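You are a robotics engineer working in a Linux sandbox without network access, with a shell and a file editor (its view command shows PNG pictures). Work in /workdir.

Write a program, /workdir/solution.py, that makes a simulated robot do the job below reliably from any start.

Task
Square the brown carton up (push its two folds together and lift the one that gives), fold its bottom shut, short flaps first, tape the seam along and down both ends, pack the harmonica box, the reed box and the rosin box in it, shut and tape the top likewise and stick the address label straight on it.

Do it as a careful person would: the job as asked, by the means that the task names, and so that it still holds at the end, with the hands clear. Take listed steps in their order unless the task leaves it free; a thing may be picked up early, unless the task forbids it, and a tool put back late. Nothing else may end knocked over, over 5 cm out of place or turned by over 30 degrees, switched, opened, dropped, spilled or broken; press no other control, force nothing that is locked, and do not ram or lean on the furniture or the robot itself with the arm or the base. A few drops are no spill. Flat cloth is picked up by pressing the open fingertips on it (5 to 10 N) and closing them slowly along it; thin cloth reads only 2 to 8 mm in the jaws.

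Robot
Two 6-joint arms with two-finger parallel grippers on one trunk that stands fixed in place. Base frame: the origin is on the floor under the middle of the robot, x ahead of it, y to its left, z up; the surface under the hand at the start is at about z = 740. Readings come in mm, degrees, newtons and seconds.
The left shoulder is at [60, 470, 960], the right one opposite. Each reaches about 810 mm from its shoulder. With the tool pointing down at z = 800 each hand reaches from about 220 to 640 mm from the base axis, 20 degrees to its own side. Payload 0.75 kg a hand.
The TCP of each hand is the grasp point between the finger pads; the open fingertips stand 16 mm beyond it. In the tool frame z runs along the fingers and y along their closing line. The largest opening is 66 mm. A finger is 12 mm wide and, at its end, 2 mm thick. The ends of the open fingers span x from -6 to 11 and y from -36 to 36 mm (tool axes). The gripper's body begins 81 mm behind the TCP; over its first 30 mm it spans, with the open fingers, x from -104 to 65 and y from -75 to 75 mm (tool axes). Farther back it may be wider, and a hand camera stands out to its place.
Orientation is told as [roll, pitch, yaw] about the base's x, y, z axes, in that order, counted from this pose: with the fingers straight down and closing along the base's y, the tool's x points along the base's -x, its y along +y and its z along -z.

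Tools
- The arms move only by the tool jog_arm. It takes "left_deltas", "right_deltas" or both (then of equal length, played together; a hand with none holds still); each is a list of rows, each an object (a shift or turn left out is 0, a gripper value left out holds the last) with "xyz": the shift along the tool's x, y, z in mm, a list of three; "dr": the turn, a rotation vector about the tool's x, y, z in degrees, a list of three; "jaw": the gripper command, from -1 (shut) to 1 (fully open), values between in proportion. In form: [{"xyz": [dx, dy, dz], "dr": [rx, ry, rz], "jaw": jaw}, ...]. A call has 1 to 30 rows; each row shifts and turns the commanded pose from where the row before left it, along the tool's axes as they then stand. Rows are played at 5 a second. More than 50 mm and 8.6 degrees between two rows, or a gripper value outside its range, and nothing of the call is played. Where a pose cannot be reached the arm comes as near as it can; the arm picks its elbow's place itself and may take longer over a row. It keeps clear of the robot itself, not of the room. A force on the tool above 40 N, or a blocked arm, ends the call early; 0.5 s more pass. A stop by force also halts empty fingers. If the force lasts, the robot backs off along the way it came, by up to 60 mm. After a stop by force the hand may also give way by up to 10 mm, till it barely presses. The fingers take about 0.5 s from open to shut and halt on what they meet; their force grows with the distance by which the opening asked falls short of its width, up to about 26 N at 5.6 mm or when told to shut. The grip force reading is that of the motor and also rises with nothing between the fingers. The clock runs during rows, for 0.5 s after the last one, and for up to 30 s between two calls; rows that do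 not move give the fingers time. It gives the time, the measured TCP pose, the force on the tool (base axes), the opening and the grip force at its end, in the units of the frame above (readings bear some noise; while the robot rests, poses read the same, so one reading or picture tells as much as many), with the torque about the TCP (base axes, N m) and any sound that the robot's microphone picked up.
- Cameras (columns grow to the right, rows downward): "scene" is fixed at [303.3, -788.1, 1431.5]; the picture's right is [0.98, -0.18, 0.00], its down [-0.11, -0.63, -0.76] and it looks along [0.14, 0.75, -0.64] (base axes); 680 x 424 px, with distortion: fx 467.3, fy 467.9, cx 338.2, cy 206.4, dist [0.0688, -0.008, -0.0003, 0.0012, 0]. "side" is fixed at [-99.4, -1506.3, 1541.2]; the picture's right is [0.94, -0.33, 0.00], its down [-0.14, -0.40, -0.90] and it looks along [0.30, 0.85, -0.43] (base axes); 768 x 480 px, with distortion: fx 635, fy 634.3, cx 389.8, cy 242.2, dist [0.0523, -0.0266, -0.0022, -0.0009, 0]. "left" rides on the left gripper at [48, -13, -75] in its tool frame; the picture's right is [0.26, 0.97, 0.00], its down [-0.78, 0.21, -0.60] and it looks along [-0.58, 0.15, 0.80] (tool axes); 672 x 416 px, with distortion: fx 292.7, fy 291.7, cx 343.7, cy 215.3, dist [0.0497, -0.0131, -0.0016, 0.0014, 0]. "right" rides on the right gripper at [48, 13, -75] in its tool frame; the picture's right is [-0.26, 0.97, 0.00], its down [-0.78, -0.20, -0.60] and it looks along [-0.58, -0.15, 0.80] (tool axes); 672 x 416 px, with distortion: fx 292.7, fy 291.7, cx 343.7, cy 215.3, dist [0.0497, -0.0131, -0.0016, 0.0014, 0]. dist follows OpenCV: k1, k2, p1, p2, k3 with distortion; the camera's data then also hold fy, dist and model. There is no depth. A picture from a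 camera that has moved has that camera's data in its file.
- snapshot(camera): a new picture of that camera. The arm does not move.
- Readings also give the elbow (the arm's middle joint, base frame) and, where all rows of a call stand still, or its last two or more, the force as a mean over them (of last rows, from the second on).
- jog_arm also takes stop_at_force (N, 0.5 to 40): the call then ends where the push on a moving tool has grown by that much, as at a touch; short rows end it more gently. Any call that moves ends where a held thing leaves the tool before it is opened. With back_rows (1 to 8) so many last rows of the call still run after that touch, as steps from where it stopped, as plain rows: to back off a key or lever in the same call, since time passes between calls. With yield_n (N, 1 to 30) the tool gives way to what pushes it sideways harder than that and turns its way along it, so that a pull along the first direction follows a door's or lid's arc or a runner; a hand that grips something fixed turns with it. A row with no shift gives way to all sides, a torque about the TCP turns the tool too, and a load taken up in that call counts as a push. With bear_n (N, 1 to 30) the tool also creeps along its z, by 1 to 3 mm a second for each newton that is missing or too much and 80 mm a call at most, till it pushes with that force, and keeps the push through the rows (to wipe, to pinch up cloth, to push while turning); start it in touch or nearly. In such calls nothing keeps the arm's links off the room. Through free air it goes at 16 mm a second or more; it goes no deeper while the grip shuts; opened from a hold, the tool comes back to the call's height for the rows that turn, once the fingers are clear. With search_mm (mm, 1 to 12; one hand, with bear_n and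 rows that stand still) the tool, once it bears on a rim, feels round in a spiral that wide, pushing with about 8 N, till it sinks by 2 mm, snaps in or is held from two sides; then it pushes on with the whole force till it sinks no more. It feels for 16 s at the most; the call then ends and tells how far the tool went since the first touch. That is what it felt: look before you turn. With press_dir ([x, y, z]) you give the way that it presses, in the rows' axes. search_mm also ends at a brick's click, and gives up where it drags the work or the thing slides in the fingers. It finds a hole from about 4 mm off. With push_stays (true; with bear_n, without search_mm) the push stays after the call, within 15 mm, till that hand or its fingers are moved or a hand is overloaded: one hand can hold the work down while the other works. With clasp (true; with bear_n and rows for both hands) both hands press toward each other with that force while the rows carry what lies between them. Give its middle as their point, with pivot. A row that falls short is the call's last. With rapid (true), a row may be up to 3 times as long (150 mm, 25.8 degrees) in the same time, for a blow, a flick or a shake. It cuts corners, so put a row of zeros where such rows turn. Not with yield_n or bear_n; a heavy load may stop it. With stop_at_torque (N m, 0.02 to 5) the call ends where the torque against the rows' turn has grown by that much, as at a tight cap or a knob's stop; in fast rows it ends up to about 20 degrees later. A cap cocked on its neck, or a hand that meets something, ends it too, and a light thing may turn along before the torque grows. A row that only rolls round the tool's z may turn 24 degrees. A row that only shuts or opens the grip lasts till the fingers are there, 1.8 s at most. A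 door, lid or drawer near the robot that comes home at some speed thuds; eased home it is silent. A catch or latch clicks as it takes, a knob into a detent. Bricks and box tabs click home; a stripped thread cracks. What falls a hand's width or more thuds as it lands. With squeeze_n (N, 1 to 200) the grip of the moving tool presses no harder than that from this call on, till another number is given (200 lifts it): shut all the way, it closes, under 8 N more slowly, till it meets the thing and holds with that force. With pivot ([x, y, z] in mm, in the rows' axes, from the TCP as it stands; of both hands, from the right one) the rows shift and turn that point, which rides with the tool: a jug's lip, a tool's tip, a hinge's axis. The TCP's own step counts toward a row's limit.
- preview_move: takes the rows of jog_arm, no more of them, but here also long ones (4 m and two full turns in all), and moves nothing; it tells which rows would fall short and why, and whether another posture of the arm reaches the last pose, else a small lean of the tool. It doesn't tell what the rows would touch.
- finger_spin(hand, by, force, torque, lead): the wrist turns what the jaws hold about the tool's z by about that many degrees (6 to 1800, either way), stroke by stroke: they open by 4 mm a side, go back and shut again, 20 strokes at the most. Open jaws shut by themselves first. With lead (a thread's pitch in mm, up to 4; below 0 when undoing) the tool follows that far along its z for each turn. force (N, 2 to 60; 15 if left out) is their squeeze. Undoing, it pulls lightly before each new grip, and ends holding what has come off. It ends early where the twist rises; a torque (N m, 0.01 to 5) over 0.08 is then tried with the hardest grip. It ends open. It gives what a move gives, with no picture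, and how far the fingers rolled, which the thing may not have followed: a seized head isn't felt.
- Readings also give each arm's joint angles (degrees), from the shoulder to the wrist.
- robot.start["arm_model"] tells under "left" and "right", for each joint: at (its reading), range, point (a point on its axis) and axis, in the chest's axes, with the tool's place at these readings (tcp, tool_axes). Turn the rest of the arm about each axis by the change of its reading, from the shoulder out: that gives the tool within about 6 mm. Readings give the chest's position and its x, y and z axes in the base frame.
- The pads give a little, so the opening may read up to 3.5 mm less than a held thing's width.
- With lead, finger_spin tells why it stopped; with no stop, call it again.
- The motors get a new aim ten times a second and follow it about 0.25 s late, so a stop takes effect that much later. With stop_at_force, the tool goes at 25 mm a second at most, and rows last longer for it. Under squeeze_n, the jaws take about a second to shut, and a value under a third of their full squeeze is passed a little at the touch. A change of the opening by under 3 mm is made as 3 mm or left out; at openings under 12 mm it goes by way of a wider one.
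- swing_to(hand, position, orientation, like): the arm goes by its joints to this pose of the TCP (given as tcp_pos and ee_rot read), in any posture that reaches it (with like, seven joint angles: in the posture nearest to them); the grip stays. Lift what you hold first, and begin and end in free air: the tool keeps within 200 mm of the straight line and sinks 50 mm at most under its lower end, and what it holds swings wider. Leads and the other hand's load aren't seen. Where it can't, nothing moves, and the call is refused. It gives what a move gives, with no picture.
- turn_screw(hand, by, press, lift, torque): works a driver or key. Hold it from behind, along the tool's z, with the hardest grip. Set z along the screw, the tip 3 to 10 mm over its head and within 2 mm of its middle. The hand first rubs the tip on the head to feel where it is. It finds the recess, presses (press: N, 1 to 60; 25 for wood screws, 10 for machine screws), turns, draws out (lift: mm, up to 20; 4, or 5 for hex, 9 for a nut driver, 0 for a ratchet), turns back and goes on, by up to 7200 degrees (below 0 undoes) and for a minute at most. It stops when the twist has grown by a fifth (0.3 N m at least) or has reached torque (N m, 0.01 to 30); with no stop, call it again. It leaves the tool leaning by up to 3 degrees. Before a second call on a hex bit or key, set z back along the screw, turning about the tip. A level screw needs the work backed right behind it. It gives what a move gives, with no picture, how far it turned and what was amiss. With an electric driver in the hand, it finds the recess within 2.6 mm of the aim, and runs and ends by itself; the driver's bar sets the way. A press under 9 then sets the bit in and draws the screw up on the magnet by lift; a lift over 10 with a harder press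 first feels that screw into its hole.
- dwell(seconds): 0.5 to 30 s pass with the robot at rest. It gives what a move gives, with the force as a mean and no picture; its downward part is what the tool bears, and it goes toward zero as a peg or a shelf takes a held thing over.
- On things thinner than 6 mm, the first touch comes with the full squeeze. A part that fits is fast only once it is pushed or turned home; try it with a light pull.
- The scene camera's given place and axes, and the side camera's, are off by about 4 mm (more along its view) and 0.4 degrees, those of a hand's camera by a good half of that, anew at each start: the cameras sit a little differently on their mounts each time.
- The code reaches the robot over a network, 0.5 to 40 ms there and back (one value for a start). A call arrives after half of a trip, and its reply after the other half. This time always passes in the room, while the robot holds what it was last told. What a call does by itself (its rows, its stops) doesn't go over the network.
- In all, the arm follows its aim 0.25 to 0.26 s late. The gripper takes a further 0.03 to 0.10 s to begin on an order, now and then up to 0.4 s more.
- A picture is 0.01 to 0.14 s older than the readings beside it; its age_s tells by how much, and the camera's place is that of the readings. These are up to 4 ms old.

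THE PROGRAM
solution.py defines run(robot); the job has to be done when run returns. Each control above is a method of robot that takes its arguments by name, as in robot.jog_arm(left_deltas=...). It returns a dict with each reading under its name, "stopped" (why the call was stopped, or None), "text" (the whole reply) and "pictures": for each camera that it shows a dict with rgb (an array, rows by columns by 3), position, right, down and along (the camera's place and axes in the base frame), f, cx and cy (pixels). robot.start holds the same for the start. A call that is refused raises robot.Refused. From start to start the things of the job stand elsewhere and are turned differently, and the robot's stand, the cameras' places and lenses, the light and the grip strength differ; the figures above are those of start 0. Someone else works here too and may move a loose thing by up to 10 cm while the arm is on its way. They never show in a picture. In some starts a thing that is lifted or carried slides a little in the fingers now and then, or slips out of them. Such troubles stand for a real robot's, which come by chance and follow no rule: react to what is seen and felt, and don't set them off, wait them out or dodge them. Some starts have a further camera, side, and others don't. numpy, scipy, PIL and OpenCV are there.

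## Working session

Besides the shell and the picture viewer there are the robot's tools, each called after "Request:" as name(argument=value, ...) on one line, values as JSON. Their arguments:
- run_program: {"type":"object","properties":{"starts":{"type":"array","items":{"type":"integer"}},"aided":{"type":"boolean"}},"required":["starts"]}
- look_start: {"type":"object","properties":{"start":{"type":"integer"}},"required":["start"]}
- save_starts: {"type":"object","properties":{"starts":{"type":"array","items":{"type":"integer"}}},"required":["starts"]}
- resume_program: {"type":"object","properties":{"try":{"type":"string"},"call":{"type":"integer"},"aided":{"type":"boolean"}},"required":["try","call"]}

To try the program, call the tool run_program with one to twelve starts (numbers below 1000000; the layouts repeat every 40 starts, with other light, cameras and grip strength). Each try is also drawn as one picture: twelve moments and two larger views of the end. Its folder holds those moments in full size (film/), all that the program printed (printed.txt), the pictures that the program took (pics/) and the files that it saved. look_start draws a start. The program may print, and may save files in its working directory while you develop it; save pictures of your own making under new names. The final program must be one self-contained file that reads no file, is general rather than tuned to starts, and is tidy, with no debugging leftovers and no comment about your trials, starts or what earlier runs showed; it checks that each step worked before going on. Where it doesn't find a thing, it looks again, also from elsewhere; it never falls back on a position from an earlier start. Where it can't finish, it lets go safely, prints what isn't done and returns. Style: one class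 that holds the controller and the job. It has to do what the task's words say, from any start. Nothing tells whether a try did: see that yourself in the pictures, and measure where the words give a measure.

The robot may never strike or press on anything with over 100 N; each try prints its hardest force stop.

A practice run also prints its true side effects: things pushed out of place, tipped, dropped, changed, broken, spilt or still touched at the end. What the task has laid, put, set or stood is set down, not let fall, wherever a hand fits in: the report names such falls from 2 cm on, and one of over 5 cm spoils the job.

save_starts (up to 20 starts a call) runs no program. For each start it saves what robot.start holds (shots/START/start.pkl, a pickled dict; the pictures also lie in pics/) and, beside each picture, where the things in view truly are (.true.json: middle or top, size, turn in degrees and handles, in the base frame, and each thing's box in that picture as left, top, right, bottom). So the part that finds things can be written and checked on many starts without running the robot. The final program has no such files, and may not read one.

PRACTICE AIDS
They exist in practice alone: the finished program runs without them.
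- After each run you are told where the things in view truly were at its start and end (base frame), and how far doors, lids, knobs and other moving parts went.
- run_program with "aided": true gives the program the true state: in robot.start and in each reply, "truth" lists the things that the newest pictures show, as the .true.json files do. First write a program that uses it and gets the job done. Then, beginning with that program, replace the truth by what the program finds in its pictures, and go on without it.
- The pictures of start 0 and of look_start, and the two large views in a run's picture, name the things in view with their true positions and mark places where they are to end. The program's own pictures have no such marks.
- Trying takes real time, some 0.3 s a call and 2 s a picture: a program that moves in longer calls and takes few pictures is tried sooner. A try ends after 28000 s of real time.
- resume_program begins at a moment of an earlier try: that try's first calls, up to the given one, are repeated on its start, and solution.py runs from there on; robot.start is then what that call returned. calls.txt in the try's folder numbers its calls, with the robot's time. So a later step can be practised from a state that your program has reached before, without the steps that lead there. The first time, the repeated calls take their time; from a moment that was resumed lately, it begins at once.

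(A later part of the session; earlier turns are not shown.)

```bash
cd /workdir; cat work/src/20_ctl.py
```

```text
class Packer:
    """Drives the two arms, finds the things in the pictures and does the job."""

    def __init__(self, robot):
        self.robot = robot
        self.last = dict(robot.start)
        self.random = np.random.default_rng(0)
        self.offset = {h: np.zeros(6) for h in HANDS}  # true joint angles minus read ones
        self.shift = {h: np.zeros(3) for h in HANDS}  # the shoulder's true place minus its given one
        self.bias = {h: np.zeros(6) for h in HANDS}  # where the joints rest beyond what sag() tells
        self.play = {h: np.zeros(6) for h in HANDS}  # the way each joint last moved
        self.burden = {h: (0, np.zeros(3)) for h in HANDS}  # the weight that a hand carries, and its middle
        self.aimed = {h: self.joints(h) for h in HANDS}
        self.command = {h: forward(h, self.drive(h, self.aimed[h], 0)) for h in HANDS}
        self.anchored = {h: False for h in HANDS}  # whether the robot is known to hold self.command
        self.load = {h: np.zeros((0, 4)) for h in HANDS}  # what a hand carries, as balls
        self.mount = {h: seen_from(self.pose(h), camera_pose(robot.start["pictures"][h])) for h in HANDS}
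        self.skew = {camera: np.zeros(6) for camera in robot.start["pictures"]}  # how each camera is off its given pose
        self.grey = {}  # the table's colour in each camera
        self.things = {}
        self.hoped = []  # how the carton may be after the step in hand
        self.tried, self.done = [], set()  # the steps that have been begun, and those that have been taken
        self.holds = {h: None for h in HANDS}  # the name of what a hand carries
        self.grasp = {}  # a hand's pose in the frame of what it carries
        self.handled = None  # the name of the loose thing that the step in hand is about
        self.cramped = False  # whether the last step failed for want of reach
        self.heard = []  # the sounds so far
        self.home = None  # where the gun belongs
        self.edge, self.end = None, None  # the x of the table's near edge, and the y of its left end
        self.room = {"table": block((500, 0, TABLE - 200), (2000, 3000, 400)),
                     "shelf": block((-100, 0, 690), (566, 1300, 288)),
                     "wall": block((500, 900, 1000), (3000, 500, 2000))}

    # ---- Moving the arms

    def call(self, name, **arguments):
        reply = getattr(self.robot, name)(**arguments)
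        self.last.update(reply)
        self.heard += " ".join(re.findall("heard: (.*)", reply["text"])).replace(",", " ").split()
        return reply

    def joints(self, hand):
        return np.delete(vec(*self.last[hand + "_joint angles"]), 2) + self.offset[hand]

    def pose(self, hand):
        """Where the tool is: its reading, corrected by what the pictures have told of the arm."""
        q = self.joints(hand)
        (p0, axes0), (p1, axes1) = forward(hand, q - self.offset[hand]), shifted(forward(hand, q), self.shift[hand])
        roll, pitch, yaw = self.last[hand + "_ee_rot"]
        return self.last[hand + "_tcp_pos"] + p1 - p0, axes1 @ axes0.T @ rz(yaw) @ ry(pitch) @ rx(roll) @ DOWN

    def goal(self, hand):
        return shifted(forward(hand, self.aimed[hand]), self.shift[hand])

    def postures(self, hand, pose):
        return inverse(hand, shifted(pose, -self.shift[hand]))

    def miss(self, hand):
        """How far something keeps the tool from its goal."""
        return self.pose(hand)[0] - self.goal(hand)[0]

    def gap(self, hand):
        return self.last[hand + "_finger_gap"]

    def drive(self, hand, q, play):
        """The joint command under which the arm comes to rest at q."""
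        weight, middle = self.burden[hand]
        return (q - self.offset[hand] - self.bias[hand] - sag(hand, q) + FRICTION_LAG * play
                + give(hand, q, weight * UP, middle))

    def play_joints(self, paths, hold=0, **options):
        """Plays equally long lists of joint angles, one a hand."""
        paths = {h: list(qs) + [qs[-1]] * hold for h, qs in paths.items()}
        for first in range(0, len(next(iter(paths.values()))), 30):
            rows = {hand: [] for hand in paths}
            for hand, qs in paths.items():
                for q in qs[first:first + 30]:
                    self.play[hand] = np.clip(self.play[hand] + (q - self.aimed[hand]) * 4, -1, 1)
                    step, axes = seen_from(self.command[hand], forward(hand, self.drive(hand, q, self.play[hand])))
                    row = vec(step, turn_between(np.eye(3), axes))
                    row /= max(1, *np.linalg.norm(row, axis=1) / ROW_LIMITS)
                    rows[hand].append({"xyz": row[0].tolist(), "dr": row[1].tolist()})
                    self.command[hand], self.aimed[hand] = placed(self.command[hand], (row[0], turn(row[1]))), q
            self.jog(rows, **options)

    def jog(self, rows, **options):
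        """Plays rows, a list a hand. Raises if the robot stops them."""
        try:
            stopped = self.call("jog_arm", **{hand + "_deltas": rows[hand] for hand in rows}, **options)["stopped"]
        except self.robot.Refused as refusal:
            stopped = str(refusal)
        if stopped:
            for hand in rows:
                self.aimed[hand], self.play[hand], self.anchored[hand] = self.joints(hand), np.zeros(6), False
                self.command[hand] = forward(hand, self.drive(hand, self.aimed[hand], 0))
            raise RuntimeError("a move was stopped: " + stopped)

    def chain(self, ways, begin, step, angle):
        """Joint angles, a list a hand, from begin along lists of poses in straight lines and small steps. Also gives
        the places of the poses in these lists. None where a pose can't be reached without a jump."""
        paths, marks = {h: [begin[h]] for h in ways}, [0]
        for k in range(len(next(iter(ways.values())))):
            starts = {h: forward(h, paths[h][-1]) for h in ways}
            moves = {h: (ways[h][k][0] - self.shift[h] - p, turn_between(axes, ways[h][k][1])) for h, (p, axes) in starts.items()}
            full = 1 / math.ceil(max(max(np.linalg.norm(d) / step, np.linalg.norm(w) / angle, 1) - 1e-6
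                                     for d, w in moves.values()))
            done, stride = 0, full
            while done < 1 - 1e-6:
                share, found = min(done + stride, 1), {}
                for h, (p, axes) in starts.items():
                    pose = p + share * moves[h][0], axes @ turn(share * moves[h][1])
                    found[h] = next((q for q in inverse(h, pose) if np.abs(q - paths[h][-1]).max() < 2 * angle + 4), None)
                if any(q is None for q in found.values()):
                    stride /= 2
                    if stride < full / 10:
                        return None
                    continue
                done, stride = share, min(2 * stride, full)
                for h in ways:
                    paths[h].append(found[h])
            marks.append(len(paths[h]) - 1)
        return paths, marks

    def follow(self, ways, step=20, angle=5, **options):
        """Takes one hand or both along lists of poses in straight lines."""
        found = self.chain(ways, self.aimed, step, angle)
        if not found:
            raise RuntimeError("a pose is out of reach")
        if len(found[1]) > 1:
            self.play_joints({h: path[1:] for h, path in found[0].items()}, **options)

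    def go(self, hand, *poses, **options):
        self.follow({hand: poses}, **options)

    def nudge(self, hand, by, **options):
        self.go(hand, shifted(self.goal(hand), by), **options)

    def settle(self, poses, rounds=2, axes=(1, 1, 1)):
        """Brings the tools' points to those of these poses, along the base's axes named, by aiming beyond them."""
        for _ in range(rounds):
            lacks = {h: (pose[0] - self.pose(h)[0]) * axes for h, pose in poses.items()}
            if max(np.linalg.norm(lack) for lack in lacks.values()) < 1:
                break
            aims = {h: np.clip(self.goal(h)[0] + lacks[h], pose[0] - 20, pose[0] + 20) for h, pose in poses.items()}
            self.follow({h: [shifted(self.goal(h), (aims[h] - self.goal(h)[0]) * axes)] for h in poses}, step=6, hold=1)

    def grip(self, gaps, **options):
        """Sets the opening of one hand or both."""
        self.jog({hand: [{"jaw": 2 * gap / OPENING - 1}] * 3 for hand, gap in gaps.items()}, **options)

    def learn(self, hand):
        """In free air: takes what the arm is off its goal into the next commands."""
        self.bias[hand] += 0.6 * np.clip(self.joints(hand) - self.aimed[hand], -3, 3)

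    def swing(self, hand, target):
        """In free air: moves the arm by its joints, and so sets its command outright, which rows only add to."""
        q = self.drive(hand, target, self.play[hand])
        position, axes = forward(hand, q)
        angles = Rotation.from_matrix(axes @ DOWN.T).as_euler("xyz", degrees=True)
        try:
            reply = self.call("swing_to", hand=hand, position=position.tolist(), orientation=angles.tolist(),
                              like=np.insert(q, 2, 0).tolist())
        except self.robot.Refused as refusal:
            self.note("swing refused", refusal)
            return False
        self.aimed[hand], self.command[hand], self.anchored[hand] = target, (position, axes), not reply["stopped"]
        return True

    def adopt(self, hand):
        """Goes on from where the arm is, after it has failed to follow."""
        self.aimed[hand], self.play[hand], self.anchored[hand] = self.joints(hand), np.zeros(6), False
        if not self.swing(hand, self.aimed[hand]):
            raise RuntimeError(f"the {hand} arm doesn't follow")

    # ---- Keeping clear of things

    def balls(self, hand, q, gap=None):
        """The arm and what it carries as balls (x, y, z, radius) in the base frame."""
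        (tcp, axes), elbow, wrist, _ = linkage(hand, q)
        opened = vec(0, (self.gap(hand) if gap is None else gap) / 2, 0, 0)
        jaws = [(piece + opened) * (1, side, 1, 1) for piece in (FINGER, KNUCKLE) for side in (1, -1)]
        tool = carried((tcp, axes), np.vstack([*jaws, GRIPPER, self.load[hand]]))
        links = np.vstack([np.linspace(wrist, elbow, 7), np.linspace(elbow, SHOULDER[hand], 6)[1:]])
        return np.vstack([tool, np.column_stack([links, np.full(len(links), 45)])]) + (*self.shift[hand], 0)

    def clearance(self, hand, q, ignore=(), other=None, fingers=True, gap=None):
        """The least distance from the arm to the room, to its own upper part and to the other arm's balls."""
        balls = self.balls(hand, q, gap)[0 if fingers else 2 * len(FINGER):]
        column = [(*SHOULDER[h][:2], z, 85) for h in HANDS for z in (860, 930)]
        return min(room_between(balls, self.obstacles(*ignore)), distance(balls[:-12], np.vstack([balls[-5:], column])) - 10,
                   math.inf if other is None else distance(balls, other) - 10)

    def obstacles(self, *ignore):
        return [box for name, boxes in self.room.items() if name not in ignore for box in boxes]

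    def other_arm(self, hand):
        return self.balls(OTHER[hand], self.aimed[OTHER[hand]])

    def route(self, hand, target):
        """The legs, as pairs of joint angles, of a way through free air to target."""
        start, other = self.aimed[hand], self.other_arm(hand)
        ends = [(forward(hand, q)[0], self.clearance(hand, q, other=other) - 3) for q in (start, target)]

        def clear(q):
            tcp = forward(hand, q)[0]
            need = min([30] + [room + 0.15 * np.linalg.norm(tcp - place) for place, room in ends])
            return self.clearance(hand, q, other=other) >= need

        def free(a, b):
            path = [q for leg in legs(a, b) for q in strides(hand, *leg)]
            return all(clear(q) for q in path[3::4]) and all(clear(q) for q in path)

        def exits(q):
            poses = [shifted(backed(forward(hand, q), back), rise * UP) for back, rise in ((0, 60), (50, 30), (0, 150), (80, 100))]
            return ([c for pose in poses for c in inverse(hand, pose) if np.abs(c - q).max() < 60]
                    + [vec(q[0], -15, 110, *q[3:]), vec(15, -25, 115, *q[3:])])

        def halfways(share):
            q, line = start + share * (target - start), ends[0][0] + share * (ends[1][0] - ends[0][0])
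            poses = [(line + by, forward(hand, q)[1]) for by in itertools.product((-70, 0, 60), (0,), (0, 60, 120))]
            return [c for pose in poses for c in inverse(hand, pose) if np.abs(c - q).max() < 60]

        def cost(a, b):
            height = forward(hand, (a + b) / 2)[0][2] - TABLE if heavy else 100
            return 20 + np.abs((b - a) * (2, 2, 1.5, 1, 1, 0.7)).max() * height / 100 + 60 * (a[4] * b[4] < 0)

        heavy = self.holds[hand] == "gun"  # it is carried low
        nodes, fresh, known = [start, target], exits(start) + exits(target), {}
        fresh += [q for share in (0.2, 0.4, 0.6, 0.8) if heavy for q in halfways(share)]
        for spread in np.linspace(1, 3, 6):
            nodes += [q for q in fresh if slack(q) > 5 and abs(q[4]) > 14 and clear(q)]
            costs = np.array([[cost(a, b) for b in nodes] for a in nodes])
            while True:
                for edge, fine in known.items():
                    costs[edge] *= fine
                before = dijkstra(costs, indices=0, return_predecessors=True)[1]
                if before[1] < 0:
                    break
                edges = [(before[1], 1)]
                while edges[0][0]:
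                    edges.insert(0, (before[edges[0][0]], edges[0][0]))
                for i, j in edges:
                    if (i, j) not in known:
                        known[i, j] = known[j, i] = free(nodes[i], nodes[j])
                    if not known[i, j]:
                        break
                else:
                    return [leg for i, j in edges for leg in legs(nodes[i], nodes[j])]
            fresh = [start + self.random.random() * (target - start) + vec(0, -12, -8, 0, 0, 0)
                     + spread * self.random.normal(0, (12, 12, 12, 25, 25, 25)) for _ in range(25)]
        raise RuntimeError(f"the {hand} arm finds no free way")

    def travel(self, hand, target):
        """Takes the arm through free air to these joint angles."""
        for _ in range(3):
            for straightens, group in itertools.groupby(self.route(hand, target), lambda leg: leg[0][4] * leg[1][4] < 0):
                path = [q for leg in group for q in strides(hand, *leg)]
                if not straightens:
                    self.play_joints({hand: path})
                elif not self.swing(hand, path[-1]):
                    self.flip_aloft(hand, path[-1][3:])
                    break
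                if np.abs(self.joints(hand) - path[-1]).max() > 12:
                    self.note("astray", self.joints(hand), path[-1])
                    self.adopt(hand)
                    break
            else:
                if not self.anchored[hand]:
                    self.swing(hand, target)
                self.learn(hand)
                return
        raise RuntimeError(f"the {hand} arm doesn't get where it is sent")

    def flip_aloft(self, hand, wrist):
        """Takes the wrist through its straight posture to these angles high over the table, where a stray arm hits nothing."""
        self.travel(hand, vec(*REST[:3], *self.aimed[hand][3:]))
        if not self.swing(hand, vec(*REST[:3], *wrist)):
            self.play_joints({hand: strides(hand, self.aimed[hand], vec(*REST[:3], *wrist))})
            self.adopt(hand)

    def rate(self, hand, poses, ignore=(), gap=None, other=None, absent=()):
        """The best way to hold the arm along poses, as a score and the joint angles at each; under 0 it won't do."""
        ways = [(-1000, [self.aimed[hand]])]
        for first in self.postures(hand, poses[0]) if all(self.postures(hand, pose) for pose in poses) else ():
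            found = self.chain({hand: poses[1:]}, {hand: first}, 60, 15)
            if not found:
                continue
            path = found[0][hand]
            score = min(min(slack(q) - 4, abs(q[4]) - 10, (q[2] - 26) * 0.7, 25) for q in path)
            if score > 0:
                room = min(self.clearance(hand, q, ignore, other, False, gap) for q in path)
                score = min(score, room - 3, self.clearance(hand, first, absent, other, True, gap) - 5)
            ways.append((score, [path[k] for k in found[1]]))
        return max(ways, key=lambda way: self.handiness(hand, *way))

    def handiness(self, hand, score, path):
        """A score, raised a little if the arm hasn't far to go."""
        return score + (score > 0) * 10 / (1 + np.abs(path[0] - self.aimed[hand]).max() / 100)

    def best_score(self, hand, way, options=((),), **checks):
        return max((self.rate(hand, way(*option), **checks)[0] for option in options), default=-1)

    def ready(self, way, options, common=((),), **checks):
        """Takes one arm or both to the beginning of those poses way(hand, *common option, *own option) that suit them
        best and keep them apart. Gives these poses and their options, by hands."""
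        def rated(hand, shared):
            other = self.other_arm(hand) if len(options) == 1 else None
            entries = [(*self.rate(hand, way(hand, *shared, *own), other=other, **checks), (*shared, *own)) for own in options[hand]]
            return [SimpleNamespace(hand=hand, score=self.handiness(hand, score, path), first=path[0], option=option,
                                    balls=[self.balls(hand, q) for q in path])
                    for score, path, option in sorted(entries, key=lambda entry: -self.handiness(hand, *entry[:2]))[:8] if score >= 0]

        def merit(plans):
            rooms = [distance(a, b) - 5 for a, b in zip(plans[0].balls, plans[1].balls)] if plans[1:] else []
            return min([plan.score for plan in plans] + rooms) + 0.01 * sum(plan.score for plan in plans)

        choices = [plans for shared in common for plans in itertools.product(*[rated(hand, shared) for hand in options])]
        plans = max(choices, key=merit, default=None)
        if plans is None or merit(plans) < 0:
            raise RuntimeError("there is no room or reach for the next move")
        self.note("chosen", *[(plan.hand, plan.option) for plan in plans], "score %.0f" % merit(plans))
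        if plans[1:] and self.clearance(plans[0].hand, plans[0].first, tuple(self.room), self.other_arm(plans[0].hand)) < 40:
            self.clear_for(plans[0].hand)
        for plan in plans:
            self.travel(plan.hand, plan.first)
        return {plan.hand: way(plan.hand, *plan.option) for plan in plans}, {plan.hand: plan.option for plan in plans}

    def ready_one(self, hand, way, options=((),), **checks):
        ways, chosen = self.ready(lambda _, *option: way(*option), {hand: list(options)}, **checks)
        return ways[hand], chosen[hand]

    def clear_for(self, hand):
        """Takes the other arm out of the way."""
        self.travel(OTHER[hand], REST)
```

```bash
cd /workdir && cat work/src/00_head.py work/src/11_moves.py; cat work/sec; work/summ 082 | head -40 | cut -c1-200
```

```text
"""Squares a flat carton, tapes its bottom, packs three boxes, tapes its top and labels it."""
import contextlib
import itertools
import math
import re
from types import SimpleNamespace

import cv2
import numpy as np
from scipy.sparse.csgraph import dijkstra
from scipy.spatial.transform import Rotation

JOB = ("square the carton", "fold the short bottom flaps", "tape the bottom", "turn the carton over",
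       "pack the harmonica box", "pack the reed box", "pack the rosin box", "fold the short top flaps", "tape the top", "lay the label on",
       "press the label down")
# Lengths are in mm, angles in degrees. A pose is a pair (position, axes as columns).
TABLE = 740.0
LEFT, RIGHT = HANDS = ("left", "right")
SIDE, OTHER = {LEFT: -1, RIGHT: 1}, {LEFT: RIGHT, RIGHT: LEFT}
SHOULDER = {LEFT: np.array([60.0, 470, 960]), RIGHT: np.array([60.0, -470, 960])}
UPPER_ARM, FOREARM, HAND, ELBOW_OFFSET = 305.9, 300.0, 199.8, 11.31
LIMITS = np.array([[-175.0, 175], [-104, 70], [2, 178], [-175, 175], [-105, 126], [-175, 175]])
FRICTION_LAG = np.array([0.27, 0.5, 0.48, 0.15, 0.15, 0.33])
SOFTNESS = np.array([0.8, 0.32, 0.31, 0.7, 0.4, 2.5])  # degrees that a joint gives for each N m
FLANGE = np.array([[0.0, 0, 1], [0, 1, 0], [-1, 0, 0]])
DOWN = np.diag([-1.0, 1, -1])
UP = np.array([0.0, 0, 1])
ORIGIN = np.zeros(3), np.eye(3)
OPENING = 66.0
ROW_LIMITS = 49, 8.5  # how far a row may shift and turn the tool
# Half sizes of the squared carton: along its seam, across it, up its walls and up to the edges of its open flaps.
LENGTH, BREADTH, WALL, TALL = 123.5, 88.5, 50.5, 137.0
UPRIGHT = 102.5  # the height of its walls' tops when it stands on its shut bottom
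LABEL_PLACE = 40  # how far from the seam the label's middle is to lie
ITEMS = {"harmonica box": (115, 40, 30), "reed box": (85, 52, 26), "rosin box": (55, 45, 28)}
ITEM_COLOURS = {"harmonica box": "red", "reed box": "yellow", "rosin box": "green"}
# The tape gun in its own frame, x from its handle to its nose: its roller's middle, and all of it as balls.
ROLLER = np.array([141.5, -49.5, 0])
GUN = np.array([(x, -16.5, 0, 19) for x in (-140, -110, -80)] + [(38, 9.5, 0, 58), (100, -30, 0, 32), (141.5, -49.5, 0, 27)])
GUN_BOXES = (((-84, -16.5, -7), (138, 24, 44)), ((38, 9.5, 0), (104, 104, 54)), ((118, -28, 0), (72, 68, 58)))
FEEDER_BOXES = (((27, 0, -38), (122, 122, 76)), ((-44, 0, 0), (28, 78, 4)))  # in the label's frame
# Colours, after division by the table's: the direction and the length of (red - green, green - blue).
HUES = {"brown": (50, 0.3), "red": (8, 0.65), "yellow": (76, 0.75), "green": (142, 0.42), "blue": (237, 0.43)}
CELL = 6
GRID = np.stack(np.meshgrid(np.arange(100.0, 860, CELL), np.arange(-800.0, 560, CELL), indexing="ij"), axis=2)
# How far an arm's joints and shoulder may be off their readings, and the places and axes of fixed and hand cameras.
ARM_SPREAD = np.array([0.8, 0.3, 0.35, 2.5, 1.5, 2.6, 4, 1.2, 1.6])
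SKEW_SPREAD = np.array([[4, 4, 8, 0.4, 0.4, 0.4], [1.6, 1.6, 3.5, 0.2, 0.2, 0.15]])
# How far a thing may be shifted along and turned about its own axes when it lies on the table, or aslant on something else.
LYING, ASLANT = (50, 50, 0, 0, 0, 30), (50, 50, 15, 20, 20, 30)
# Joint angles: at rest, and those from which the hand cameras survey the table with the wrists turned in many ways.
REST = np.array([0.0, -30, 115, 0, 70, 0])
SURVEY = {LEFT: ((72, 18, 71, -38, 67, -122), (71, 30, 49, -51, 104, -137), (51, 20, 97, 98, 28, 14), (37, 46, 42, 42, 90, -33),
                 (13, 21, 92, 84, 62, 101), (-7, 8, 88, 51, 99, 29), (-6, -16, 116, 42, 56, 131)),
          RIGHT: ((67, 34, 58, -24, 101, 100), (76, 7, 104, -54, 86, -85), (56, -5, 140, -74, 62, -67), (-18, 12, 130, 71, 88, -11),
                  (-48, -1, 97, 53, 90, 103), (-57, -27, 134, 56, 61, 91), (-35, -23, 108, -1, 77, -139))}
# The right hand's poses in the gun's frame.
TAPING_GRASP = vec(-38, -16.5, -3), lean(0, 45, 180)
MOVING_GRASPS = [(vec(-38, -16.5, -3), lean(0, tilt, roll)) for tilt, roll in ((33, 0), (45, 180), (20, 0), (45, 0), (33, 180), (0, 0), (0, 180))]


def taping(top, grasp, high=96, low=32, force=0, dabbing=False):
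    """The right hand's poses for a strip of tape: up the right end at the pitch high, over its corner to the seam's middle,
    to the left corner, down the left end at the pitch low, and for the cut. Each is told by the roller's x along the seam
    and z over the flaps, the gun's pitch and the push. Dabbing up the end twists the gun less in a weak grip than rolling."""
    def rolling(x, z, pitch, along=0, down=0):
        axes = ry(pitch) @ rx(90)
        pose = placed(placed(top, (vec(x, 0, z) - axes @ ROLLER, axes)), grasp)
        return pressing(RIGHT, pose, top[1] @ vec(along, 0, -down), (ROLLER - grasp[0]) @ grasp[1])

    end = LENGTH + 11
    dabs = [step for z in (-36, -23, -10, 2) for step in ((end + 5, z + 2, high), (end, z, high, -force, 3))] + [(end + 5, 4, high)]
    stretches = ([(end + 24, -44, high), *(dabs if dabbing else [(end, -44, high), (end, -44, high, -force), (end, 6, high, -force)])],
                 [(end, 22, high, -3), (LENGTH - 6, 21, high), (LENGTH - 15, 19, high), (LENGTH - 17, 14, high, 0, 4.5),
                  (LENGTH - 60, 14, high / 2 + 44, 0, 6.5), (5, 14, 88, 0, 7)],
                 [(20 - LENGTH, 14, 78, 0, 7), (-LENGTH, 13, 75, 0, 5), (-end - 4, 16, 60)],
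                 [(-end - 8, 0, low - 5), (5 - end, 0, low - 5, 5.5), (5 - end, -42, low, 5.5), (-end - 8, -42, low)],
                 [(-end - 10, -44, 66), (-end - 25, -30, 70), (-end - 40, 75, 70)])
    return [[rolling(*step) for step in steps] for steps in stretches]


# ---- The hands' poses for squaring, told from the flat carton's left fold: x along it, y away from the carton

LEFT_FOLD = level(-205, 0, 0, 90)
TUBE = level(-85, 0, BREADTH, 0)  # the squared carton's middle, told from the flat one's
SHIFT = 45  # how far the opening carton is slid to the right, away from the left hand
BENT, BENDING_SLIDE = 134.5, 62  # the angle to which its walls are bent at last, and how far it slides meanwhile


def stop(roll, push=0.35, slid=0, back=0, up=0):
    """The left fingertips on the table against the left fold."""
    return tip_at((-14 * push, 2 - 10 * push - slid + back, up - 4), lean(-85, 33 + slid / 3.5, roll))


def poke(angle, push, back=0, up=0):
    """The right fingertips' corner against the right fold, which is raised by angle."""
    tool = lean(np.interp(angle, (10, 45), (65, 80)), np.interp(angle, (10, 50), (40, 45)))
    return tip_at((-6 * push, -240 - 171 * cos(angle) + 26 * push * cos(angle / 2) - back,
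                   171 * sin(angle) - 26 * push * sin(angle / 2) + up - 0.5), tool)


def fork(roll, angle, slid=0, push=0.35, back=0, up=0):
    """The open right fingers astride the raised fold."""
    tool = lean(90, 18, roll)
    lower = vec(0, -240 - slid - 170 * cos(angle) - 3 * sin(angle) + 20 * cos(max(angle, 72)) / sin(max(angle, 72)),
                170 * sin(angle) - 14)
    upright = np.interp(angle, (70, 82), (0, 1))
    press = (1 - upright) * 26 * push * vec(-0.2, cos(angle / 2), -0.35 * sin(angle / 2)) + upright * vec(0, 1, -7)
    return lower + press + vec(0, 33 * cos(18) - back, 33 * sin(18) + up) - tool @ vec(2, 0, 16), tool


def stopping(roll):
    return [stop(roll, 0, 0, 12, 40), stop(roll, 0, 0, 12, 4), stop(roll, 0, SHIFT, 0, 4)]


def poking():
    return [poke(0, 0, 12, 70), poke(0, 0, 10), poke(30, 0), poke(65, 0)]


def forking(roll, angle=14):
    return [fork(roll, angle, 0, 0, 30, 70), fork(roll, angle, 0, 0, 25, 8), fork(roll, 45), fork(roll, 70),
            fork(roll, 70, SHIFT), fork(roll, 100, SHIFT), fork(roll, BENT, SHIFT)]


def bending(roll, slid):
    """The fork's way beyond the upright. It ends straight down, so that the carton's underside slides to the right."""
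    return [fork(roll, a, slid + max(0, BENDING_SLIDE + 170 * (cos(BENT) - cos(a)))) for a in np.linspace(104, BENT, 10)]


def drag_holds(*tilts):
    """The pads grip the better, the more steeply the fingers stand."""
    return list(itertools.product(tilts, (0, 90, -90, 180)))


SLIDES = [vec(x, y, 0) for x in range(-120, 121, 15) for y in range(-120, 151, 15)]  # how the flat carton may be shifted to turn it
TURNING_SPOTS = [vec(95, 45, 1), vec(95, -45, 1), vec(108, -60, 1)]  # where two hands may press on the shut carton to turn it


# ---- The left hand's poses on the carton's flaps, and either hand's on the label

def on_tube(box, along, tilt, roll, back=0):
    """Pinching a long flap of the open tube by its free edge; box is the tube's middle, with z toward that end."""
    tool = lean(0, tilt, roll)
    flap = placed(box, (vec(0, BREADTH - 2, WALL), rx(-2)))
    return placed(flap, (vec(along, 0, TALL - WALL - 11) - back * tool[:, 2], tool))


TUBE_HOLDS = [(*spot, roll) for spot in ((-55, 50), (-70, 40), (-70, 30), (-85, 50)) for roll in (0, 180)]


def on_flap(top, side, angle, tilt, roll, back=0):
    """Pinching the near (-1) or the far (1) long flap, which is turned in by angle: by its left edge, or steeply from above."""
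    flap = placed(top, (vec(0, side * (BREADTH - 1.75), 0), rx(side * angle)))
    if tilt < 55:
        return placed(flap, backed((vec(-70, 0, 74), lean(0, tilt, roll)), back))
    return placed(flap, (vec(-LENGTH + 14 - back, 0, 64), lean(0, tilt, roll)))


def on_label(label, pinch, tilt, back=0, up=0):
    """Pinching the label: pinch is the fingertips' x and y on it, the way that they point, and the hand's roll."""
    x, y, azimuth, roll = pinch
    tool = lean(azimuth, tilt, roll)
    return placed(label, (vec(x, y, up) - back * rz(azimuth)[:, 0] - tool @ vec(2, 0, 16), tool))


def pinch_of(grasp):
    """The pinch by which a hand holds the label, from its pose in the label's frame."""
    return *(grasp[0] + grasp[1] @ (2, 0, 16))[:2], heading(grasp[1][:, 2]), math.copysign(90, grasp[1][2, 1])


def peeling(label, pinch, tilt):
    return [on_label(label, pinch, tilt, *step) for step in ((34, 25), (24, 0), (0, 0), (0, 30), (24, 100))]


def label_place(top, hand, side):
    return placed(top, level(0, LABEL_PLACE * side, 0, 90 + 90 * SIDE[hand]))


def laying(label, pinch):
    return [on_label(label, pinch, 60, *step) for step in ((0, 120), (0, 100), (0, 12), (0, 8), (40, 8), (70, 90))]


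def pinning(label, *hold):
    """The other hand's shut fingertips over and on the label's free end."""
    return [placed(label, tip_at((25, 0, height), lean(*hold))) for height in (52, 2)]


PINNING_HOLDS = list(itertools.product((180, 135, -135, 90, -90), (35, 50), (0, 90, -90, 180)))
#!/bin/bash
# sec run start pattern : the log sections whose header matches
awk -v p="$3" '/^== /{on=($0~p)} on' /workdir/runs/$1_start$2/log.txt | grep -v "chosen" | sed 's/brown carton //g' | awk '/^     carton/{sub(/^ +carton/," |"); printf "%s",$0; next}{printf "\n%s",$0}' | sed 's/\.0\([],) ]\)/\1/g; s/  */ /g' | cut -c1-${4:-220}
--- start145: FINISHED t=1688 not done: []    LABEL [-4.9 35.7  3. ] 0.5145579113634117
 s1 #0 look the table over : survey reed box (388,274,85) err [ 7.5 -2.5 -0.2] a0.93 tilt 0 BAD
 s1 #0 look the table over : survey label (453,75,-8) err [ 7.2 -3. -0.5] a0.98 tilt 0 BAD
 s4 #95 put the harmonica box aside : case5/3 harmonica box (299,127,-138) err [ 7.1 -1.8 0.2] a0.93 tilt 0 BAD
 s4 #95 put the harmonica box aside : case6/3 harmonica box (299,127,-138) err [ 7.3 -1.4 0.2] a0.92 tilt 0 BAD
 s8 #263 stand the carton up : case21/4 carton upturn (368,-116,-46) [ 0.1 -0. -1.5 0.3 1.1] err [ 7.1 -2.2 -0.4] [ 0. -1. 1. 1. -0.] a0.70 tilt 90
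 s10 #310 fold the far bottom flap : case25/4 carton upturn (366,-114,-46) [ 0.1 88.6 40.2 87. ] err [ 7.8 -3.7 -0.3] [-1. 1. 0. 3.] a0.68 tilt 90 BAD
 s11 #334 fold the near bottom flap : case27/4 carton upturn (367,-116,-46) [39.7 88.5 40.1 87.7] err [ 7.1 -3.6 -1.2] [0. 2. 0. 2.] a0.66 tilt 90 BAD
 s16 #532 pack the reed box : case44/3 reed box (285,292,0) err [ 7.3 -2.5 0.1] a0.79 tilt 0 BAD
 s16 #532 pack the reed box : case45/3 reed box (285,292,0) err [ 7.1 -2.5 0.1] a0.79 tilt 0 BAD
 s22 #685 tape the top : case56/2 carton uprigh (372,-147,-47) [39.5 88.9 38.7 89.5] err [ 5.3 -2.3 -0.3] [-1. 1. 11. 0.] a0.79 tilt 90 BAD
--- start146: FINISHED t=1612 not done: []    LABEL [-4.6 34.9  3. ] -1.3707300437772352
 s12 #298 tape the bottom : NO RIP
 s21 #627 tape the top : TROUBLE the gun has moved
 s23 #663 tape the top : NO RIP
--- start155: FINISHED t=1577 not done: []    LABEL [-4.3 36.1  3. ] -0.21631161121263645
 s12 #323 tape the bottom : case25/2 carton upturn (386,-140,-45) [86.9 89.9 40.4 89.6] err [ 0. -0.3 -1.1] [ 1. 0. -13. 0.] a0.74 tilt 90 BAD
--- start159: FINISHED t=2078 not done: []    LABEL [  0.5 -38.2   3. ] 0.4431688683123185
 s5 #136 slide the flat carton clear : TROUBLE a move was stopped: stopped in row 4 (right hand): the force on the tool passed its limit at 40 N (the readings ar
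 s7 #303 slide the flat carton clear : TROUBLE a move was stopped: stopped in row 4 (right hand): the force on the tool passed its limit at 44 N (the readings ar
 s9 #321 slide the flat carton clear : TROUBLE a move was stopped: stopped in row 4 (right hand): the force on the tool passed its limit at 42 N (the readings ar
 s18 #543 tape the bottom : NO RIP LEFT
 s27 #857 tape the top : NO RIP
--- start160: FINISHED t=1706 not done: []    LABEL [-3.6 39.1  3. ] -0.28503078661856524
 s5 #124 slide the flat carton clear : TROUBLE there is no room or reach for the next move
 s13 #390 move the carton for taping : case31/2 carton upturn (369,-126,-48) [39.7 89.4 40.1 88.5] err [-4.1 1.9 0. ] [ 0. 1. 10. 2.] a0.81 tilt 90 BAD
 s14 #409 tape the bottom : case33/2 carton upturn (376,-143,-47) [39.7 89.4 40.1 88.7] err [-3. -0.2 -0.3] [ 0. 1. -11. 1.] a0.59 tilt 90 BAD
 s14 #409 tape the bottom : case34/2 carton upturn (386,-135,-45) [87.8 89.5 40.1 89.7] err [-2.5 -0.1 -0.9] [ 0. 0. -9. 0.] a0.70 tilt 90 BAD
 s19 #628 fold the short top flaps : case51/2 carton uprigh (334,-26,-86) [ 1.3 -0. -0.5 -0. ] err [-4.7 -0.9 -0.5] [ 1. -0. 1. 11.] a0.83 tilt 90 BAD
 s23 #718 tape the top : case59/2 carton uprigh (378,-148,-48) [39.5 88.5 39.8 89.6] err [-2.2 -0.2 -0.1] [-0. 2. 16. 0.] a0.71 tilt 90 BAD
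--- start161: FINISHED t=1551 not done: []    LABEL [-4.4 37.2  3. ] 1.1525666463519746
--- start162: FINISHED t=1549 not done: []    LABEL [-3.4 35.7  3. ] 1.8888889278143115
 s3 #65 put the rosin box aside : TROUBLE the rosin box has moved
 s14 #319 tape the bottom : case26/2 carton upturn (378,-148,-47) [39.6 89.2 40.2 89.7] err [-0.4 2.1 0.3] [-0. 1. 10. 0.] a0.64 tilt 90 BAD
 s14 #319 tape the bottom : case27/2 carton upturn (387,-138,-44) [86. 89.4 40.1 89.6] err [-0.1 -0.6 -1.5] [ 2. 1. -29. 0.] a0.55 tilt 90 BAD
 s23 #624 tape the top : case52/2 carton uprigh (375,-148,-48) [39.6 88.5 40.3 90. ] err [2.1 0.1 1.1] [-2. 2. 14. 0.] a0.77 tilt 90 BAD
--- start163: FINISHED t=1536 not done: []    LABEL [-2.3 38.2  3. ] 0.5846163526567453
--- start166: FINISHED t=956 not done: ['tape the bottom', 'turn the carton over', 'pack the harmonica b 
 s2 #41 move the gun aside : case2/3 gun (364,-536,10) err [-1. -4.2 8.8] a0.77 tilt 0 BAD
 s3 #71 put the reed box aside : case5/3 reed box (363,220,79) err [-4.3 10.3 -0.5] a0.92 tilt 0 BAD
```

```bash
cd /workdir && work/sec 082 159 "slide the flat" 330 | head -70; grep -n "def pressing" -A12 work/src/10_geom.py; grep -n "def give" -A10 work/src/10_geom.py
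```

```text
== s5 #136 t=260 01:44 slide the flat carton clear
 case9/2 carton flat_s (371,-228,-172) [] err [ 1.5 0.6 -0.2] [] a0.87 tilt 0 
dragged #145 L p[ 341 471 1093] e[-1 0 -2] F[ 2 -2 1] g66 R p[ 358 -345 770] e[3 8 8] F[3 6 5] g0 | [441, -325, 742] -166 0 lw=2
 case10/4 carton flat_s (359,-346,-166) [] err [1. 0.9 0.2] [] a0.81 tilt 0 
 case11/2 carton flat_s (359,-346,-166) [] err [1.2 1.3 0. ] [] a0.82 tilt 0 
dragged #164 L p[ 341 471 1092] e[-1 0 -3] F[1 0 0] g66 R p[ 571 -265 764] e[8 3 9] F[4 3 5] g0 | [432, -219, 742] -147 0 ltf=0 lw=2
 case12/4 carton flat_s (361,-266,-147) [] err [0.4 1.4 0.1] [] a0.83 tilt 0 
 case13/2 carton flat_s (361,-266,-147) [] err [ 0.5 1.6 -0. ] [] a0.86 tilt 0 
dragged #183 L p[ 340 472 1093] e[-2 1 -2] F[3 0 1] g66 R p[ 364 -340 770] e[10 8 8] F[7 5 9] g0 | [441, -306, 742] -157 0 ltf=0 lw=2 rw=2
 case14/4 carton flat_s (363,-339,-157) [] err [1.2 0.9 0.4] [] a0.81 tilt 0 
 case15/2 carton flat_s (363,-339,-157) [] err [1.3 1.6 0.3] [] a0.84 tilt 0 
dragged #202 L p[ 339 474 1095] e[-3 3 0] F[1 0 0] g66 R p[ 564 -233 764] e[ 9 -2 9] F[6 1 8] g0 | [417, -212, 742] -137 0 ltf=0 lw=2
 case16/4 carton flat_s (355,-270,-137) [] err [0.4 1.9 0. ] [] a0.83 tilt 0 
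 case17/2 carton flat_s (355,-270,-137) [] err [ 0.2 1.6 -0.2] [] a0.80 tilt 0 
dragged #219 L p[ 340 473 1094] e[-2 2 -1] F[3 0 1] g66 R p[ 358 -312 770] e[ 6 10 8] F[4 7 8] g0 | [424, -263, 742] -145 0 ltf=0 lw=2 rw=2
 case18/4 carton (356,-311,-145) [] a0.80 no truth
 case19/2 carton (356,-311,-145) [] a0.84 no truth
dragged #238 L p[ 339 472 1092] e[-3 1 -3] F[ 3 -1 0] g66 R p[ 527 -163 764] e[6 2 9] F[8 6 4] g0 | None None None ltf=0 lw=2 rw=2
 case20/4 carton flat_s (333,-242,-126) [] err [-0.6 1.9 -0.5] [] a0.78 tilt 0 
 case21/2 carton flat_s (333,-242,-126) [] err [-1.1 1.1 -0.9] [] a0.77 tilt 0 
dragged #257 L p[ 341 469 1093] e[-1 -2 -2] F[2 0 2] g66 R p[ 382 -288 770] e[11 6 9] F[9 4 8] g0 | [436, -225, 742] -132 0 ltf=0 lw=2 rw=2
 case22/4 carton flat_s (378,-287,-132) [] err [0.4 1.1 0.2] [] a0.80 tilt 0 
 case23/2 carton flat_s (378,-287,-132) [] err [0. 0.1 0. ] [] a0.81 tilt 0 
dragged #276 L p[ 336 472 1089] e[-6 2 -6] F[ 2 -1 1] g66 R p[271 -79 764] e[-1 0 5] F[-7 -9 14] g0 | [330, -217, 742] -116 0 lbf=0 ltf=0 lw=2 rw=2
 case24/4 carton flat_s (293,-293,-116) [] err [-0.5 2. -0.7] [] a0.72 tilt 0 
 case25/2 carton flat_s (293,-293,-116) [] err [-0.7 -0.5 -0.9] [] a0.79 tilt 0 
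 STOP #292 stopped in row 4 (right hand): the force on the tool passed its limit at 40 N (the readings are from after the stop); the commanded pose is now the measured one
 TROUBLE a move was stopped: stopped in row 4 (right hand): the force on the tool passed its limit at 40 N (the readings are from after the stop); the commanded pose is now the measured one
== s7 #303 t=588 01:49 slide the flat carton clear
 case27/2 carton flat_s (299,-295,-116) [] err [-0.7 0.1 -0.8] [] a0.77 tilt 0 
 STOP #310 stopped in row 4 (right hand): the force on the tool passed its limit at 44 N (the readings are from after the stop); the commanded pose is now the measured one
 TROUBLE a move was stopped: stopped in row 4 (right hand): the force on the tool passed its limit at 44 N (the readings are from after the stop); the commanded pose is now the measured one
== s9 #321 t=628 01:50 slide the flat carton clear
 case29/2 carton flat_s (303,-295,-117) [] err [ 0.4 -0.9 -0.2] [] a0.79 tilt 0 
 STOP #328 stopped in row 4 (right hand): the force on the tool passed its limit at 42 N (the readings are from after the stop); the commanded pose is now the measured one
 TROUBLE a move was stopped: stopped in row 4 (right hand): the force on the tool passed its limit at 42 N (the readings are from after the stop); the commanded pose is now the measured one
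== s11 #339 t=668 01:50 slide the flat carton clear
 case31/2 carton flat_s (310,-295,-116) [] err [-0.6 0.3 -0.9] [] a0.78 tilt 0 
dragged #351 L p[ 240 -112 771] e[-16 -15 18] F[ 0 -12 6] g0 R p[ 374 -472 765] e[ 0 -4 3] F[-7 -3 18] g0 | [309, -210, 746] -89 2 btf=0 fbf=0 lbf=0 ltf=0 lw=2 rw=2
 case32/4 carton flat_s (310,-295,-89) [] err [ 0.3 1.6 -0.5] [] a0.63 tilt 0 
 case33/2 carton flat_s (310,-295,-89) [] err [ 0.3 1.7 -0.5] [] a0.75 tilt 0 
dragged #370 L p[ 348 474 1096] e[6 3 1] F[2 0 1] g65.8 R p[ 347 -247 770] e[11 -4 8] F[ 5 -2 12] g0 | [343, -163, 742] -90 0 btf=0 fbf=0 ltf=0 lw=2 rw=2
 case34/4 carton flat_s (343,-248,-90) [] err [1.6 1.6 0.3] [] a0.77 tilt 0 
73:def pressing(hand, pose, force, point=(0, 0, 16)):
74-    """The pose to aim at so that the soft arm, held at this pose, pushes with this force at a point of the tool."""
75-    for q in inverse(hand, pose):
76-        return forward(hand, q + give(hand, q, force, point))
77-    return pose
78-
79-
80-def shifted(pose, by):
81-    return pose[0] + by, pose[1]
82-
83-
84-def backed(pose, by):
85-    """The pose drawn back along the fingers."""
66:def give(hand, q, force, point):
67-    """How far the soft joints turn under a force on a point of the tool."""
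68-    (tcp, axes), elbow, wrist, joints = linkage(hand, q)
69-    levers = tcp + axes @ point - np.array([SHOULDER[hand]] * 2 + [elbow] + [wrist] * 3)
70-    return SOFTNESS * np.sum(np.cross(levers / 1000, force) * joints, axis=1)
71-
72-
73-def pressing(hand, pose, force, point=(0, 0, 16)):
74-    """The pose to aim at so that the soft arm, held at this pose, pushes with this force at a point of the tool."""
75-    for q in inverse(hand, pose):
76-        return forward(hand, q + give(hand, q, force, point))
```

```bash
cd /workdir && sed -n '284,296p' runs/082_start159/calls.txt | cut -c1-420; grep -n "STOP #292" -B8 runs/082_start159/log.txt | cut -c1-250; ls runs/082_start159/pics | awk -F_ '$1>=280 && $1<=312' | grep png
```

```text
284 551.3 s snapshot
285 551.4 s snapshot
286 559.3 s jog_arm
287 561.0 s jog_arm
288 566.6 s jog_arm
289 566.7 s snapshot
290 566.8 s snapshot
291 569.0 s jog_arm
292 570.4 s jog_arm
293 571.7 s jog_arm
294 574.1 s jog_arm
295 576.2 s jog_arm
296 577.8 s jog_arm
90-    case23/2 carton flat_s (378,-287,-132) [] err [0.  0.1 0. ] [] a0.81 tilt 0 
91-dragged #276 L p[ 336  472 1089] e[-6  2 -6] F[ 2 -1  1] g66.0 R p[271 -79 764] e[-1  0  5] F[-7 -9 14] g0.0
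92-     carton [330.0, -217.0, 742.0] -116.0 0 lbf=0 ltf=0 lw=2 rw=2
93-   chosen ('left', (-83.75147469616076, 48, 470, -45)) score 32
94-   chosen ('right', (53.658755823117374, 35, 470, 0)) score 31
95-    case24/4 carton flat_s (293,-293,-116) [] err [-0.5  2.  -0.7] [] a0.72 tilt 0 
96-   chosen ('right', (array([ 0.,  0., 10.]), 0, 0)) score 25
97-    case25/2 carton flat_s (293,-293,-116) [] err [-0.7 -0.5 -0.9] [] a0.79 tilt 0 
98:  STOP #292 stopped in row 4 (right hand): the force on the tool passed its limit at 40 N (the readings are from after the stop); the commanded pose is now the measured one
281_left.png
283_right.png
284_scene.png
285_side.png
289_scene.png
290_side.png
296_scene.png
300_left.png
303_right.png
304_scene.png
305_side.png
309_scene.png
310_side.png
```

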